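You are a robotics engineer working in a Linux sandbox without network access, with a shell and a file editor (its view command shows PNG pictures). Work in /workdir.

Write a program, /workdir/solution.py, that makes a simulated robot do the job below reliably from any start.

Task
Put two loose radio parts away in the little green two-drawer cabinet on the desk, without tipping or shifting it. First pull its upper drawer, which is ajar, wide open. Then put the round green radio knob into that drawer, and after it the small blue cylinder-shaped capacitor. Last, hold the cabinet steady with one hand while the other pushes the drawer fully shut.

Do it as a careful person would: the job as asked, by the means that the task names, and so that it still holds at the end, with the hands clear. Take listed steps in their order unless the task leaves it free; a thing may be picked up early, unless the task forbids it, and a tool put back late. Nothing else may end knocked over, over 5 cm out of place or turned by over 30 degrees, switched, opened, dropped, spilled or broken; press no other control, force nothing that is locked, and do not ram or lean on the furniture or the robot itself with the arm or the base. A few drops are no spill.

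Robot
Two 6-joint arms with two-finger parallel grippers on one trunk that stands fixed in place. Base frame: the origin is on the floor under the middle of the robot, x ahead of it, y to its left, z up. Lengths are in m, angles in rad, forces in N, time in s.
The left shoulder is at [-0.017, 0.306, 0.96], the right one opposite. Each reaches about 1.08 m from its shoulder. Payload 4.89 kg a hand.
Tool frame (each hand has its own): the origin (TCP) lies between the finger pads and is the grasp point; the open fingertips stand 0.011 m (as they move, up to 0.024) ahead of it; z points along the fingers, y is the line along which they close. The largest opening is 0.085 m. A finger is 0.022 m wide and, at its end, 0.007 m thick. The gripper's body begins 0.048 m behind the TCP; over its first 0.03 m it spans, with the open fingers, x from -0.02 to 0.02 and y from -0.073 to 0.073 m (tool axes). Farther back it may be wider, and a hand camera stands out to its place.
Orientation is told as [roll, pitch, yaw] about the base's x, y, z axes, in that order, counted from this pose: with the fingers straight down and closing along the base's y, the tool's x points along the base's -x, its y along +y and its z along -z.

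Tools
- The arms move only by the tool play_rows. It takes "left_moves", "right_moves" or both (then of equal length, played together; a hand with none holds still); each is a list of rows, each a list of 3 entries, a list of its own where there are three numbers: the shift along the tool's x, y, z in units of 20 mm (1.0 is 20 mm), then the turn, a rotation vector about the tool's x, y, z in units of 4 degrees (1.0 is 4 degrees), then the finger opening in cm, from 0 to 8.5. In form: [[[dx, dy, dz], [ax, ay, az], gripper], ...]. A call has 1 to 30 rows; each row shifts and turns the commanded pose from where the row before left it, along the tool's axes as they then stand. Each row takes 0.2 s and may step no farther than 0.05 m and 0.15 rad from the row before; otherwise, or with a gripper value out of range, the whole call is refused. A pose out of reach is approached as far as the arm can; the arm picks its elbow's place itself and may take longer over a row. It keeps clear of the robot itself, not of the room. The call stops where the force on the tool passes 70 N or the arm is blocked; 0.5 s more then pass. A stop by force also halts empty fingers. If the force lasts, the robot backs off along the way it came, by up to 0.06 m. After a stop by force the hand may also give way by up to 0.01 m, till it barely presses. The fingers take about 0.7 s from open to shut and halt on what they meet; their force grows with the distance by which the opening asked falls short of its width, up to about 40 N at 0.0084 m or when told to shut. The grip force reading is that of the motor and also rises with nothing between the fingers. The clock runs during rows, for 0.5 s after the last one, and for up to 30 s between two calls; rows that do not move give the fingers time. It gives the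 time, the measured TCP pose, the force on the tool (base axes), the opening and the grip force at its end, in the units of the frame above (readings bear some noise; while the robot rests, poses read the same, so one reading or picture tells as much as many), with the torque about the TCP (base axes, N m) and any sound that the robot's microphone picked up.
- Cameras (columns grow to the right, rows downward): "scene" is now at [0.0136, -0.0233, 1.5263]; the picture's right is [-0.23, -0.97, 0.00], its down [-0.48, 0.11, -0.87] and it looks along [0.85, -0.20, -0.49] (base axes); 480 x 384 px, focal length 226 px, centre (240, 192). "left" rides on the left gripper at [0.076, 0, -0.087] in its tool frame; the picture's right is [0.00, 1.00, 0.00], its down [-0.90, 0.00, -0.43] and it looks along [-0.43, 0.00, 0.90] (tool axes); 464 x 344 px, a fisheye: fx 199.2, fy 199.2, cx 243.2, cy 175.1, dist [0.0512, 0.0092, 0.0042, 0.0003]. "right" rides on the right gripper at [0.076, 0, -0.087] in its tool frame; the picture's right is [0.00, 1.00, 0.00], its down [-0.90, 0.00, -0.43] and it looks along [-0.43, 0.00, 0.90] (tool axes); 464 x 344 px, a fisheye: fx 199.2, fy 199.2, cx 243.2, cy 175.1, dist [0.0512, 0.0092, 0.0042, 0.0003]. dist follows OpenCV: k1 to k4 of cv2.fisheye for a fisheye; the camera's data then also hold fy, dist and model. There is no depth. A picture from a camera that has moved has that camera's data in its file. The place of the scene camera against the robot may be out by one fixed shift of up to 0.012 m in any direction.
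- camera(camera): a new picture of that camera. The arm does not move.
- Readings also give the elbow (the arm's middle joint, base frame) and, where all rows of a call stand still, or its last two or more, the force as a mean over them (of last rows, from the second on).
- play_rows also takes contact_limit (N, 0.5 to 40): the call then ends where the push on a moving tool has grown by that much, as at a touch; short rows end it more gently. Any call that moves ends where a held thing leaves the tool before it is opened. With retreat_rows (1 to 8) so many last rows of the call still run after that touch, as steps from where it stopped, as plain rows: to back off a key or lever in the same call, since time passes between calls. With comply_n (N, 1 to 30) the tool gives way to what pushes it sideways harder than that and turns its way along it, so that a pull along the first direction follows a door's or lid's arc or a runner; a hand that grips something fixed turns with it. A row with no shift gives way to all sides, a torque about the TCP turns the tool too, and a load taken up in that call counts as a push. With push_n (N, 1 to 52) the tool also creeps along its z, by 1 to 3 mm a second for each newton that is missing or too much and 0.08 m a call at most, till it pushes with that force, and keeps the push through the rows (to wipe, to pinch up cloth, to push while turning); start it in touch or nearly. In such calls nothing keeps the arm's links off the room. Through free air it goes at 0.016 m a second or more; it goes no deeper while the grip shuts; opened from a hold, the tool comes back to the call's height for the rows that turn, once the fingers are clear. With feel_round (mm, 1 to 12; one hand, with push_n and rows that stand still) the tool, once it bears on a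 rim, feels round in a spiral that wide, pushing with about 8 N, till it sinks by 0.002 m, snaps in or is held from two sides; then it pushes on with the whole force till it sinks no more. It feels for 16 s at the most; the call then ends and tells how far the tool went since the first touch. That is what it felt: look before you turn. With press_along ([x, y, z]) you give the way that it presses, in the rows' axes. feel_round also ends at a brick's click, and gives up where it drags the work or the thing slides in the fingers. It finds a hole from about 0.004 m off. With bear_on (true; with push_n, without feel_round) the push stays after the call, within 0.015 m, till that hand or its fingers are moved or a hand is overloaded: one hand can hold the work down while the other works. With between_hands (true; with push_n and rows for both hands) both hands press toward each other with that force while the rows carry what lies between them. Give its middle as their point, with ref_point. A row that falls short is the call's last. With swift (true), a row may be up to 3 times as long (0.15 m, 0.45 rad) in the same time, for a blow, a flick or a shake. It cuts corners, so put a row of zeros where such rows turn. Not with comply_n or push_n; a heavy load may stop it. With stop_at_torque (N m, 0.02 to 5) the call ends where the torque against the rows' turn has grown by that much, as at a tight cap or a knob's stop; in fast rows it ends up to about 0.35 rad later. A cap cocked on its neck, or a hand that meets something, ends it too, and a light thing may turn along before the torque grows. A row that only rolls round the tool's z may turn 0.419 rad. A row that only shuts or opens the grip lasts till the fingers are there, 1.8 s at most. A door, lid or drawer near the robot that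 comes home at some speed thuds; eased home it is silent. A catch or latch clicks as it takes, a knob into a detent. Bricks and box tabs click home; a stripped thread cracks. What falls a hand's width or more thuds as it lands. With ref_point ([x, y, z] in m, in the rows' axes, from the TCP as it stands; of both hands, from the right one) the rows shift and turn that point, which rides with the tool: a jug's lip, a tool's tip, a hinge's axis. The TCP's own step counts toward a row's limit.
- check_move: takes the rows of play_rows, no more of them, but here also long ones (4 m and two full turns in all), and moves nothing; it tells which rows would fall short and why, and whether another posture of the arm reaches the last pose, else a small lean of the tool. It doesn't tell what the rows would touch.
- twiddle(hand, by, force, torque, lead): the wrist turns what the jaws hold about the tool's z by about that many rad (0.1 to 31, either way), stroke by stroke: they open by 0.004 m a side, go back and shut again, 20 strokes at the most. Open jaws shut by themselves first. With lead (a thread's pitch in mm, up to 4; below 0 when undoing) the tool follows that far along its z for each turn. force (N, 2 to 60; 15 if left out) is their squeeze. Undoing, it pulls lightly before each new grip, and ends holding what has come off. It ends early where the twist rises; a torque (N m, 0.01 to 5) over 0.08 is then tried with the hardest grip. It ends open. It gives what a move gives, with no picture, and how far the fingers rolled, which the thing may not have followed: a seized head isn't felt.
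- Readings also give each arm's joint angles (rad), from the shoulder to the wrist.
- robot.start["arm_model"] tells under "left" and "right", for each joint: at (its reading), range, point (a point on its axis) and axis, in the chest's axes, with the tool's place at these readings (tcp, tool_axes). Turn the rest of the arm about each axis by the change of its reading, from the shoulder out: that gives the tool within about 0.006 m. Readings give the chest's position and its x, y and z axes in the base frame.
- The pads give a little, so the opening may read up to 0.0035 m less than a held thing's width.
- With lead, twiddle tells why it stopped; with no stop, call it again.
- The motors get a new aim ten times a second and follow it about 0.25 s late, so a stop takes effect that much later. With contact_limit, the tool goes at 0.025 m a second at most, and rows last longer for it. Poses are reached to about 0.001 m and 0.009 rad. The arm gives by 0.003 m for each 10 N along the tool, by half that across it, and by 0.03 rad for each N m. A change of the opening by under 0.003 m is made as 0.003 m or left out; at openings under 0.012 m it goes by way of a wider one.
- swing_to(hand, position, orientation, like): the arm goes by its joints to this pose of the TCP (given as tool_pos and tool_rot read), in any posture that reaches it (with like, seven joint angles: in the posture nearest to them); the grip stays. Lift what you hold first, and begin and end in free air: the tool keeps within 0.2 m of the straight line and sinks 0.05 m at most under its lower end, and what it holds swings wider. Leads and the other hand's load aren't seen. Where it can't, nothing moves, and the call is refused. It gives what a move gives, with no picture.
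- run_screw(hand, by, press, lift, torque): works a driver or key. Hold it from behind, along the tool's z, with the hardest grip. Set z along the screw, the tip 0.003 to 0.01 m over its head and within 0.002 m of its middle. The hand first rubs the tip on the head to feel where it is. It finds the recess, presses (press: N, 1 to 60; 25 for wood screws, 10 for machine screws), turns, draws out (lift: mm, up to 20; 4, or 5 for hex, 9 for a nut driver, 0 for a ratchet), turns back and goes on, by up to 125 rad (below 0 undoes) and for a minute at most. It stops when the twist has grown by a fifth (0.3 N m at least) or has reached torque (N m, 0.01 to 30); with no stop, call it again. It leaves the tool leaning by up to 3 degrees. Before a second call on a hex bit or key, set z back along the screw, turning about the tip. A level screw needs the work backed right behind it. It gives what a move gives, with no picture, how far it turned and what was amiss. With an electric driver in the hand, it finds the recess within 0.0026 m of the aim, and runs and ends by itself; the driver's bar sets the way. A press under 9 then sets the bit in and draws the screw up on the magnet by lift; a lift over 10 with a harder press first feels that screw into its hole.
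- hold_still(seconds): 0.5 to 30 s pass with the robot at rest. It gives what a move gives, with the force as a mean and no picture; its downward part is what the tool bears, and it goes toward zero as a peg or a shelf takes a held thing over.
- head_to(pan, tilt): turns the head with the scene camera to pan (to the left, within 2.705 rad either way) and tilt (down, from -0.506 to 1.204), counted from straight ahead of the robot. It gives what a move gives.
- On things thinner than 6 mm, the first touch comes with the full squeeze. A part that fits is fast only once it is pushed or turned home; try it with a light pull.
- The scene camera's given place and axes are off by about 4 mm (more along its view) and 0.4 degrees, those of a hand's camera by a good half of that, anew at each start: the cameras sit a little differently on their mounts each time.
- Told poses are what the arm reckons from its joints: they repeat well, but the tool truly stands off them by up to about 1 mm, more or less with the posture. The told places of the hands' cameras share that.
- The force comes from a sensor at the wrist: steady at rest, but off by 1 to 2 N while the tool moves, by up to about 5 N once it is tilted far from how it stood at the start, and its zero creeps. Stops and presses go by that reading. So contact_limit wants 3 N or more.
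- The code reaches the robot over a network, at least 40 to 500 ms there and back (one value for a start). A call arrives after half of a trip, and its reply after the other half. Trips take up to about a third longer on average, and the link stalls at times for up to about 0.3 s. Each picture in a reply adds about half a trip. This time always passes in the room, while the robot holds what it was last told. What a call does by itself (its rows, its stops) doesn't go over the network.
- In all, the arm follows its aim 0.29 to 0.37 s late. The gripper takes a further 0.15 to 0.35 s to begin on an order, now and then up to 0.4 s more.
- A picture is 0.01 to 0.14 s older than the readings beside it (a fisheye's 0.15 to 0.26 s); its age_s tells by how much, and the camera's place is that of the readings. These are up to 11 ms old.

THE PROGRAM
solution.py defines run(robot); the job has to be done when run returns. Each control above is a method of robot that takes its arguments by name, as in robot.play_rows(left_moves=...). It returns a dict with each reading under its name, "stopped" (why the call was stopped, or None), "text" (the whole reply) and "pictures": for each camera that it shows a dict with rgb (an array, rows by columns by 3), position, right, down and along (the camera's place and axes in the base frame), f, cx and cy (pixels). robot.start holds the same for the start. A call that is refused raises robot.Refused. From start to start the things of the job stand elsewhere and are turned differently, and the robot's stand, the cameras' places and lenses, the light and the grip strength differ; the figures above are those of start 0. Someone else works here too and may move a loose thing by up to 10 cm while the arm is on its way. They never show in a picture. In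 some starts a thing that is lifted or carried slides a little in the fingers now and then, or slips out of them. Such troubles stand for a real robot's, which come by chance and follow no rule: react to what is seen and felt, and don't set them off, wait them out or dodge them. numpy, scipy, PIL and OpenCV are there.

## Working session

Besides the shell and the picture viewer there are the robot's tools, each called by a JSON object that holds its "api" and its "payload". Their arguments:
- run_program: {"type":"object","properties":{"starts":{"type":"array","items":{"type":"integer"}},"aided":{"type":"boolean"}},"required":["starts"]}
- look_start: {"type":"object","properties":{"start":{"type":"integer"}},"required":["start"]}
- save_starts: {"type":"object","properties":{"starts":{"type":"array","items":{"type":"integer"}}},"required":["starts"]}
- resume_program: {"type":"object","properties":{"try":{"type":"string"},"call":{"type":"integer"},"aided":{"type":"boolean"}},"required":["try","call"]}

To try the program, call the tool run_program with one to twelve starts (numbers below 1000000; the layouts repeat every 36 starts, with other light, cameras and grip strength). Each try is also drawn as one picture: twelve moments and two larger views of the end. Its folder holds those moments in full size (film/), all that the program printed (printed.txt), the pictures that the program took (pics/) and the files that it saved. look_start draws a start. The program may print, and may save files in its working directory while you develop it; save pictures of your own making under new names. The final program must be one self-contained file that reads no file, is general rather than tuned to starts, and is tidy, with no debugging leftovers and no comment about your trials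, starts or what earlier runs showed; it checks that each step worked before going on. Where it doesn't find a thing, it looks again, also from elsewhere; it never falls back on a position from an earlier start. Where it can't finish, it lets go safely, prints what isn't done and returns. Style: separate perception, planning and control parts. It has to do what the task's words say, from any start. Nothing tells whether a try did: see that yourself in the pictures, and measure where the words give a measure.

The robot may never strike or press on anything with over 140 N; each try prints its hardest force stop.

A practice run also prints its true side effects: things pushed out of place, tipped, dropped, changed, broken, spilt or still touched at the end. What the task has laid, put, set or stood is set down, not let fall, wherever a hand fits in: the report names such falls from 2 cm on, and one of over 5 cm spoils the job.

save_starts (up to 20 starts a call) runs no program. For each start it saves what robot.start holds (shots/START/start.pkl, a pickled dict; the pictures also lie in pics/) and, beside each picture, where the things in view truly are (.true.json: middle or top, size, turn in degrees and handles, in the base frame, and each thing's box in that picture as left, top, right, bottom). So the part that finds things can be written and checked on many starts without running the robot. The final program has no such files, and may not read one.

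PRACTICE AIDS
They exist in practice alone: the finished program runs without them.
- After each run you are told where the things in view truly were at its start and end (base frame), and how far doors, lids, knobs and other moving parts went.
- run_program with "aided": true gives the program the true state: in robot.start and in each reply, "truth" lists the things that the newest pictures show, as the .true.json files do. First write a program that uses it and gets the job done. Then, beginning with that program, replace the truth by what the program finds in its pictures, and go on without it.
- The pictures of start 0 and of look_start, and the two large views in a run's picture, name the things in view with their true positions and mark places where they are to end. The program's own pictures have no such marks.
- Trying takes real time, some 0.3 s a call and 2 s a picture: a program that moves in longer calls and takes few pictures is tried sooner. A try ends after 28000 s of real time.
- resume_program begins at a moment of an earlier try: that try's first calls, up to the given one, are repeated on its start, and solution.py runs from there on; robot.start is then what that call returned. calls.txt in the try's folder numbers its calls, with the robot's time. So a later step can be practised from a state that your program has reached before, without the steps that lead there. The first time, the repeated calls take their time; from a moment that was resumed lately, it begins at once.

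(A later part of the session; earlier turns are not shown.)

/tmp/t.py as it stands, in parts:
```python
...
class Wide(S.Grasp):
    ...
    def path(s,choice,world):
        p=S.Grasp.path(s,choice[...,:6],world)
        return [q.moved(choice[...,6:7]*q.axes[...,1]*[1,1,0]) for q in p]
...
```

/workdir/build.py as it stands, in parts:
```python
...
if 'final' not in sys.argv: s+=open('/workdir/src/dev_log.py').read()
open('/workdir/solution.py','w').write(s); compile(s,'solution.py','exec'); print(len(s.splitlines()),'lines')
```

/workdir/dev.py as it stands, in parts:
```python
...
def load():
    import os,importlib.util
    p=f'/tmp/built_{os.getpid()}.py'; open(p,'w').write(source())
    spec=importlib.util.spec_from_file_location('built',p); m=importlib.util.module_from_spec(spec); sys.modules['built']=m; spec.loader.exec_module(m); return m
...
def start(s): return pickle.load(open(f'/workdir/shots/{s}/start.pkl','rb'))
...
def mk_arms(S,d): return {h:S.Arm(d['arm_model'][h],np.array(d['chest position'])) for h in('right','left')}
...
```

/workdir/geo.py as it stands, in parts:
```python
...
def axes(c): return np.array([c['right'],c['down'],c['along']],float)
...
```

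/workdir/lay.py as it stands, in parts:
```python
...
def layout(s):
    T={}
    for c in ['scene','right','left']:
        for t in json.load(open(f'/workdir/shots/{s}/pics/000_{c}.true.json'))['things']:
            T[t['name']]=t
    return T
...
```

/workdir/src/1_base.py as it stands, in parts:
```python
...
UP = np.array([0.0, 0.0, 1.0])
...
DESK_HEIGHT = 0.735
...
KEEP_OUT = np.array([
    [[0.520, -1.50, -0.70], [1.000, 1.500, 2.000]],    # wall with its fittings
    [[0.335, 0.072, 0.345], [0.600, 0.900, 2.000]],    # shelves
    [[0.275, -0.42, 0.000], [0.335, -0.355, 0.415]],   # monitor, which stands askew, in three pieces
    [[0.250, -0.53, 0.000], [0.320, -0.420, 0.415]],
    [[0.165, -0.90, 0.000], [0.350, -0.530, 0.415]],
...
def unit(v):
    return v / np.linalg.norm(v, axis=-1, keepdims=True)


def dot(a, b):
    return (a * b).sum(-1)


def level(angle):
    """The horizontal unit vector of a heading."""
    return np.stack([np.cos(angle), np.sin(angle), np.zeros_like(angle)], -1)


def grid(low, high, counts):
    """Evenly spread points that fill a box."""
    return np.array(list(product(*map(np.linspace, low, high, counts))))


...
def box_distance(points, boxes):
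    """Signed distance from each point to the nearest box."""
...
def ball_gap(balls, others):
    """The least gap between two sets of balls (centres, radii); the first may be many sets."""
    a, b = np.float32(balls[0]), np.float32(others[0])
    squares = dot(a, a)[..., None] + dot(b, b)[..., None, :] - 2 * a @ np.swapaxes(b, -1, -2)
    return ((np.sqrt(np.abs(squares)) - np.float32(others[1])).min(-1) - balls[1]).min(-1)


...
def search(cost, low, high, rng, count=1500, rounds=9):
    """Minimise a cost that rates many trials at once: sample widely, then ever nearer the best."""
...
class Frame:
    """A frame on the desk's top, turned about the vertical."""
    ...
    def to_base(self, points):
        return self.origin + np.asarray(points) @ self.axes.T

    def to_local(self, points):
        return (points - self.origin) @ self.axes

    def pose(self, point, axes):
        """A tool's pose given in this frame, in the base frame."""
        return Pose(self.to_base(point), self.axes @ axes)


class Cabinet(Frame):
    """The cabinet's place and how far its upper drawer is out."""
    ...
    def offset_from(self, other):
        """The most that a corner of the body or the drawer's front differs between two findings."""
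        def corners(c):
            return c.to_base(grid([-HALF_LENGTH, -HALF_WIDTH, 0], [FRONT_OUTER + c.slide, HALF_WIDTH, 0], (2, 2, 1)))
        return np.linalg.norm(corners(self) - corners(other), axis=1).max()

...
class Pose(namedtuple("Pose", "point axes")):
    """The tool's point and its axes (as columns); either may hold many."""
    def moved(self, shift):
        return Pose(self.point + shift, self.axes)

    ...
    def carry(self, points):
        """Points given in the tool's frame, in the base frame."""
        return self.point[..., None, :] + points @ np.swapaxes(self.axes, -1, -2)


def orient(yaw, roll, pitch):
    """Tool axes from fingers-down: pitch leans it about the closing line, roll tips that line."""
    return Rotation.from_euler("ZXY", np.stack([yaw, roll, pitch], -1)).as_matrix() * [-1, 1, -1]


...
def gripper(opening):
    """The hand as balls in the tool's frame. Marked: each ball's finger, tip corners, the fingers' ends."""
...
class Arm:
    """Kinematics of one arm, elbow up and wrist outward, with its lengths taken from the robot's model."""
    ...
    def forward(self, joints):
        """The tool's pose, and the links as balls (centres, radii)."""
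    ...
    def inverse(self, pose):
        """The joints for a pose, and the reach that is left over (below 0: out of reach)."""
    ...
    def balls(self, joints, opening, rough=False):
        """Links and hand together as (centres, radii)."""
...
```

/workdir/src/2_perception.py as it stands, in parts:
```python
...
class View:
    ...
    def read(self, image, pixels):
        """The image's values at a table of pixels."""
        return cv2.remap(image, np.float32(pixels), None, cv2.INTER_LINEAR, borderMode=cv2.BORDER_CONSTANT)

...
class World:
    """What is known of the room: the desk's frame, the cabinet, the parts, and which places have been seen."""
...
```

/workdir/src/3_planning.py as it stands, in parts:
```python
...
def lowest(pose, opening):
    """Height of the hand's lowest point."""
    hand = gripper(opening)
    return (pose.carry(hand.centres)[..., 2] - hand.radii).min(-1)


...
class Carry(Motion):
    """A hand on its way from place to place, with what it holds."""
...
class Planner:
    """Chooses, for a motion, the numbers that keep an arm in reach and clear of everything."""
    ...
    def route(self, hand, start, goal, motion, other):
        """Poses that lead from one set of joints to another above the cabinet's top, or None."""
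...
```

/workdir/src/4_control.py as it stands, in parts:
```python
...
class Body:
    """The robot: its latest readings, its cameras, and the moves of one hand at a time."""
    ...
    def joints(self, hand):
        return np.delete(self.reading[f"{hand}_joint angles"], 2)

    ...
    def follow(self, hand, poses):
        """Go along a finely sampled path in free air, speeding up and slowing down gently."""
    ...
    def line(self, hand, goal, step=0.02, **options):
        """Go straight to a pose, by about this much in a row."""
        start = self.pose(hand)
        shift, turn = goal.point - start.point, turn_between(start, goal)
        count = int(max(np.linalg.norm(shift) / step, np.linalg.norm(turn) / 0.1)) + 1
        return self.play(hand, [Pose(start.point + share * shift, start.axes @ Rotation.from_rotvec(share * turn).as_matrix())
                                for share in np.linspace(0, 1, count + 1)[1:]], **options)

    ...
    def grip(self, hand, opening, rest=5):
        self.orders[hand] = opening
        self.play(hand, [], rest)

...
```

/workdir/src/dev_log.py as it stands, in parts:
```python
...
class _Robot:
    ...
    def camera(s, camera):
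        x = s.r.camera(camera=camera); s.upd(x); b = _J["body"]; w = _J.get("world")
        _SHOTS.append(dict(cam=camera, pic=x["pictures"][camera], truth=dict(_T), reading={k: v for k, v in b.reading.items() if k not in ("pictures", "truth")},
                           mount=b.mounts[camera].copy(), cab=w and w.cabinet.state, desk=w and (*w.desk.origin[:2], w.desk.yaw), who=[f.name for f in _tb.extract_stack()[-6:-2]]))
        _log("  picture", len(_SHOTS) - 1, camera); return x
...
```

```bash
cd /workdir && cat > /tmp/probe_tail.py <<'E'

import pickle
def run(robot):
    np.set_printoptions(precision=4, suppress=True, linewidth=200)
    b = Body(robot); h = "right"; arm = b.arms[h]; T = {}; rng = np.random.default_rng(1)
    def see():
        for t in robot.camera(camera="scene")["truth"]: T[t["name"]] = t
        t = T["card file"]; return Cabinet(*t["centre"][:2], np.radians(t["yaw"] - 90), 0.025)
    for t in robot.start["truth"]: T[t["name"]] = t
    cab = see(); c = np.array(T["capacitor"]["centre"]) if "capacitor" in T else np.array([0.73, -0.15, 0])
    world = World(Frame(c[0] - 0.145, c[1] - 0.103, 0.0), cab); pl = Planner(b.arms, world, rng)
    b.orders[h] = 0.0; out = []
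    b.line("left", b.pose("left").moved(np.array([-0.05, 0.3, 0])), 0.03)
    import builtins
    for target in (15, 17, 19, 21, 21, 24, 24, 27, 27, 28, 30, 30, 32, 32, 33, 33, 35, 35, 37, 37, 37):
        world.cabinet = cab; want = rng.uniform(Arm.RANGE[0], Arm.RANGE[1])
        def cost(j):
            pose, (C, R) = arm.forward(j); g = gripper(0.0); H = pose.carry(g.rough_centres)
            d = box_distance(cab.to_local(C), cab.boxes) - R; dh = (box_distance(cab.to_local(H), cab.boxes) - g.rough_radii).min(-1)
            loc = cab.to_local(C[:, target]); others = np.linalg.norm(C - C[:, target:target + 1], axis=-1) > 0.045
            rest = np.where(others, d, 9).min(-1)
            low = pose.moved(-0.05 * UP); j2, spare = arm.inverse(low)
            ko = np.minimum((box_distance(world.desk.to_local(C - 0.02 * UP), KEEP_OUT) - R).min(-1) - 0.03, (box_distance(world.desk.to_local(H - 0.03 * UP), KEEP_OUT) - g.rough_radii).min(-1))
            P = lambda v: np.maximum(v, 0)
            return (100 * np.abs(d[:, target] - 0.045) + 100 * (P(np.abs(loc[:, 0]) - 0.072) + P(np.abs(loc[:, 1]) - 0.052)) + 20 * P(0.06 - rest) + 100 * P(0.043 - d.min(-1))
                    + 100 * P(0.055 - dh) + 100 * P(0.02 - ko) + 100 * P(DESK_HEIGHT + 0.09 - lowest(pose, 0.0)) + 100 * P(0.004 - spare)
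                    + 10 * P(0.15 - np.minimum(j2 - Arm.RANGE[0], Arm.RANGE[1] - j2).min(-1)) + 100 * P(0.04 - ball_gap((H, g.rough_radii), (C[:, :18], R[:18])))
                    + 0.02 * np.abs(j - want)[:, 3:5].sum(-1))
        j, cst = search(cost, Arm.RANGE[0] + 0.15, Arm.RANGE[1] - 0.15, rng, 6000, 25)
        if cst > 1.0: print("skip", target, cst); continue
        goal = arm.forward(j)[0]; up = goal.moved(max(DESK_HEIGHT + 0.26 - lowest(goal, 0.0), 0.03) * UP)
        ju, spare = arm.inverse(up)
        if spare < 0: print("skip reach", target); continue
        poses = pl.route(h, b.joints(h), ju, Carry(0.0, None), b.balls("left"))
        if poses is None: print("no route", target); continue
        s = b.follow(h, poses) or b.line(h, goal, 0.012, rest=2)
        if s: print("early", s)
        s = s or b.line(h, goal.moved(-0.052 * UP), 0.0015, contact_limit=5)
        b.grip(h, 0.0, 2); jj = b.joints(h); _, (C, R) = arm.forward(jj); before = cab
        d = box_distance(cab.to_local(C), cab.boxes)
        b.line(h, up, 0.012, rest=2); cab = see()
        k = np.argsort(d - R)[:3]
        print(target, "near", k, d[k], (s or "free")[:90].split(":")[-1], "moved %.3f" % cab.offset_from(before), flush=True)
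        out.append((jj, before.state, s, cab.offset_from(before))); pickle.dump(out, open("probe.pkl", "wb"))
E
cat src/1_base.py src/2_perception.py src/3_planning.py src/4_control.py /tmp/probe_tail.py > solution.py
```

```text
(no output)
```

{"api": "run_program", "payload": {"starts": [16,13], "aided": true}}

```text
start 16: the program ran to its end; ended at 378 s after 109 calls; force stops 0; side effects: none; picture: runs/014_start16/film.png
truly, at the start (base frame, m): upper card file drawer middle [0.687, -0.419, 0.869], slid to 0.025 (shut 0.0, open 0.116); radio knob middle [0.867, -0.245, 0.743], turned 179.0 degrees; capacitor middle [0.73, -0.15, 0.755], turned -90.0 degrees; card file middle [0.659, -0.381, 0.835], turned 36.0 degrees
truly, at the end (base frame, m): upper card file drawer middle [0.691, -0.427, 0.869], slid to 0.0258 (shut 0.0, open 0.116); radio knob middle [0.867, -0.245, 0.743], turned 179.0 degrees; capacitor middle [0.73, -0.15, 0.755], turned -90.0 degrees; card file middle [0.659, -0.391, 0.835], turned 42.0 degrees
truly, parts that move: upper card file drawer slides from 0 (shut) to 116 (open) mm: 25 at the start, 25 to 26.1 on the way, 25.8 at the end; weather board reset key slides from 0 (shut) to 3 (open) mm: -0 at the start, -0 to -0 on the way, -0 at the end; paper clamp jaw turns from 0 (shut) to 28 (open) degrees: -0 at the start, -0 to -0 on the way, -0 at the end; keyboard space bar slides from 0 (shut) to 3 (open) mm: -0 at the start, -0 to -0 on the way, -0 at the end
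15 near [16 15 14] [0.041  0.0442 0.0522] free moved 0.000
17 near [18 19 17] [0.059  0.0657 0.0659]  the arm was blocked (forearm on something outside); the com moved 0.001
skip 19 1.2648583211160942
21 near [21 20 22] [0.0644 0.0646 0.066 ]  the arm was blocked (forearm on something outside); the co moved 0.000
21 near [21 20 22] [0.065  0.0652 0.0667]  the arm was blocked (forearm on something outside); the co moved 0.000
24 near [24 25 23] [0.067  0.0679 0.0686]  the arm was blocked (forearm on something outside); the com moved 0.014
24 near [24 25 23] [0.0671 0.0678 0.0679]  the arm was blocked (forearm on something outside); the com moved 0.003
27 near [28 27 26] [0.0415 0.0436 0.0446] free moved 0.000
27 near [28 27 26] [0.0551 0.0573 0.0588] free moved 0.001
28 near [28 27 26] [0.0679 0.0766 0.0775]  the arm was blocked (forearm on something outside); the co moved 0.002
30 near [28 26 23] [0.0662 0.0663 0.0663]  the arm was blocked (forearm on something outside); the co moved 0.001
30 near [24 25 26] [0.0658 0.0658 0.0658]  the arm was blocked (forearm on something outside); the co moved 0.001
32 near [32 34 33] [0.032  0.0414 0.0432] free moved 0.000
32 near [32 34 33] [0.036  0.0454 0.0476] free moved 0.000
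33 near [32 33 34] [0.0337 0.039  0.046 ] free moved 0.000
33 near [32 33 34] [0.0345 0.039  0.0468] free moved 0.000
skip 35 1.0425089630385016
skip 35 1.042051306141253
skip 37 2.078767150053081
skip 37 2.011793898657937
skip 37 2.0465126959937407

start 13: the program ran to its end; ended at 252 s after 73 calls; force stops 0; side effects: none; picture: runs/014_start13/film.png
truly, at the start (base frame, m): upper card file drawer middle [0.767, -0.308, 0.869], slid to 0.025 (shut 0.0, open 0.116); inside of the upper card file drawer top [0.777, -0.315, 0.846], turned -124.0 degrees; capacitor middle [0.73, -0.15, 0.755], turned -90.0 degrees; card file middle [0.806, -0.334, 0.835], turned -124.0 degrees
truly, at the end (base frame, m): upper card file drawer middle [0.768, -0.308, 0.869], slid to 0.025 (shut 0.0, open 0.116); capacitor middle [0.73, -0.15, 0.755], turned -90.0 degrees; card file middle [0.808, -0.334, 0.835], turned -123.0 degrees; letter middle [0.69, -0.615, 0.735], its own corners [[0.591, -0.698, 0.735], [0.735, -0.736, 0.735], [0.788, -0.533, 0.736], [0.645, -0.495, 0.735]], 100% lying open; monitor middle [0.85, -0.86, 0.94], turned -104.0 degrees; lower card file drawer middle [0.789, -0.322, 0.771], slid to 0.0 (shut 0.0, open 0.116); rent book middle [0.65, -0.85, 0.737], turned -84.0 degrees
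truly, parts that move: upper card file drawer slides from 0 (shut) to 116 (open) mm: 25 at the start, 25 to 25 on the way, 25 at the end; paper clamp jaw turns from 0 (shut) to 28 (open) degrees: -0 at the start, -0 to -0 on the way, -0 at the end; lower card file drawer slides from 0 (shut) to 116 (open) mm: 0 at the start, 0 to 0 on the way, 0 at the end; swivel chair seat turns from 0 (shut) to 360 (open) degrees: 0 at the start, 0 to 0 on the way, 0 at the end
skip 15 2.8935185958420875
skip 17 1.3963324896769036
skip reach 19
21 near [21 20 22] [0.0624 0.0625 0.0639]  the arm was blocked (forearm on something outside); the co moved 0.000
21 near [21 20 22] [0.0616 0.0617 0.0631]  the arm was blocked (forearm on something outside); the co moved 0.000
24 near [24 23 25] [0.0619 0.062  0.0621]  the arm was blocked (forearm on something outside); the co moved 0.001
24 near [24 23 25] [0.0625 0.0625 0.0628]  the arm was blocked (forearm on something outside); the co moved 0.002
27 near [28 27 26] [0.0415 0.0437 0.0437] free moved 0.001
skip reach 27
28 near [28 27 26] [0.0657 0.0748 0.0757]  the arm was blocked (forearm on something outside); the com moved 0.002
no route 30
no route 30
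32 near [32 34 35] [0.0362 0.0454 0.0478] free moved 0.000
32 near [32 34 33] [0.0346 0.0436 0.047 ] free moved 0.000
33 near [32 33 34] [0.0315 0.0399 0.0435] free moved 0.000
33 near [32 33 34] [0.0314 0.0394 0.0435] free moved 0.000
skip 35 1.3431571764023646
skip 35 1.3662905365043314
skip 37 2.2378837450347135
skip 37 2.2285040118287314
skip 37 2.2477661267849527
```

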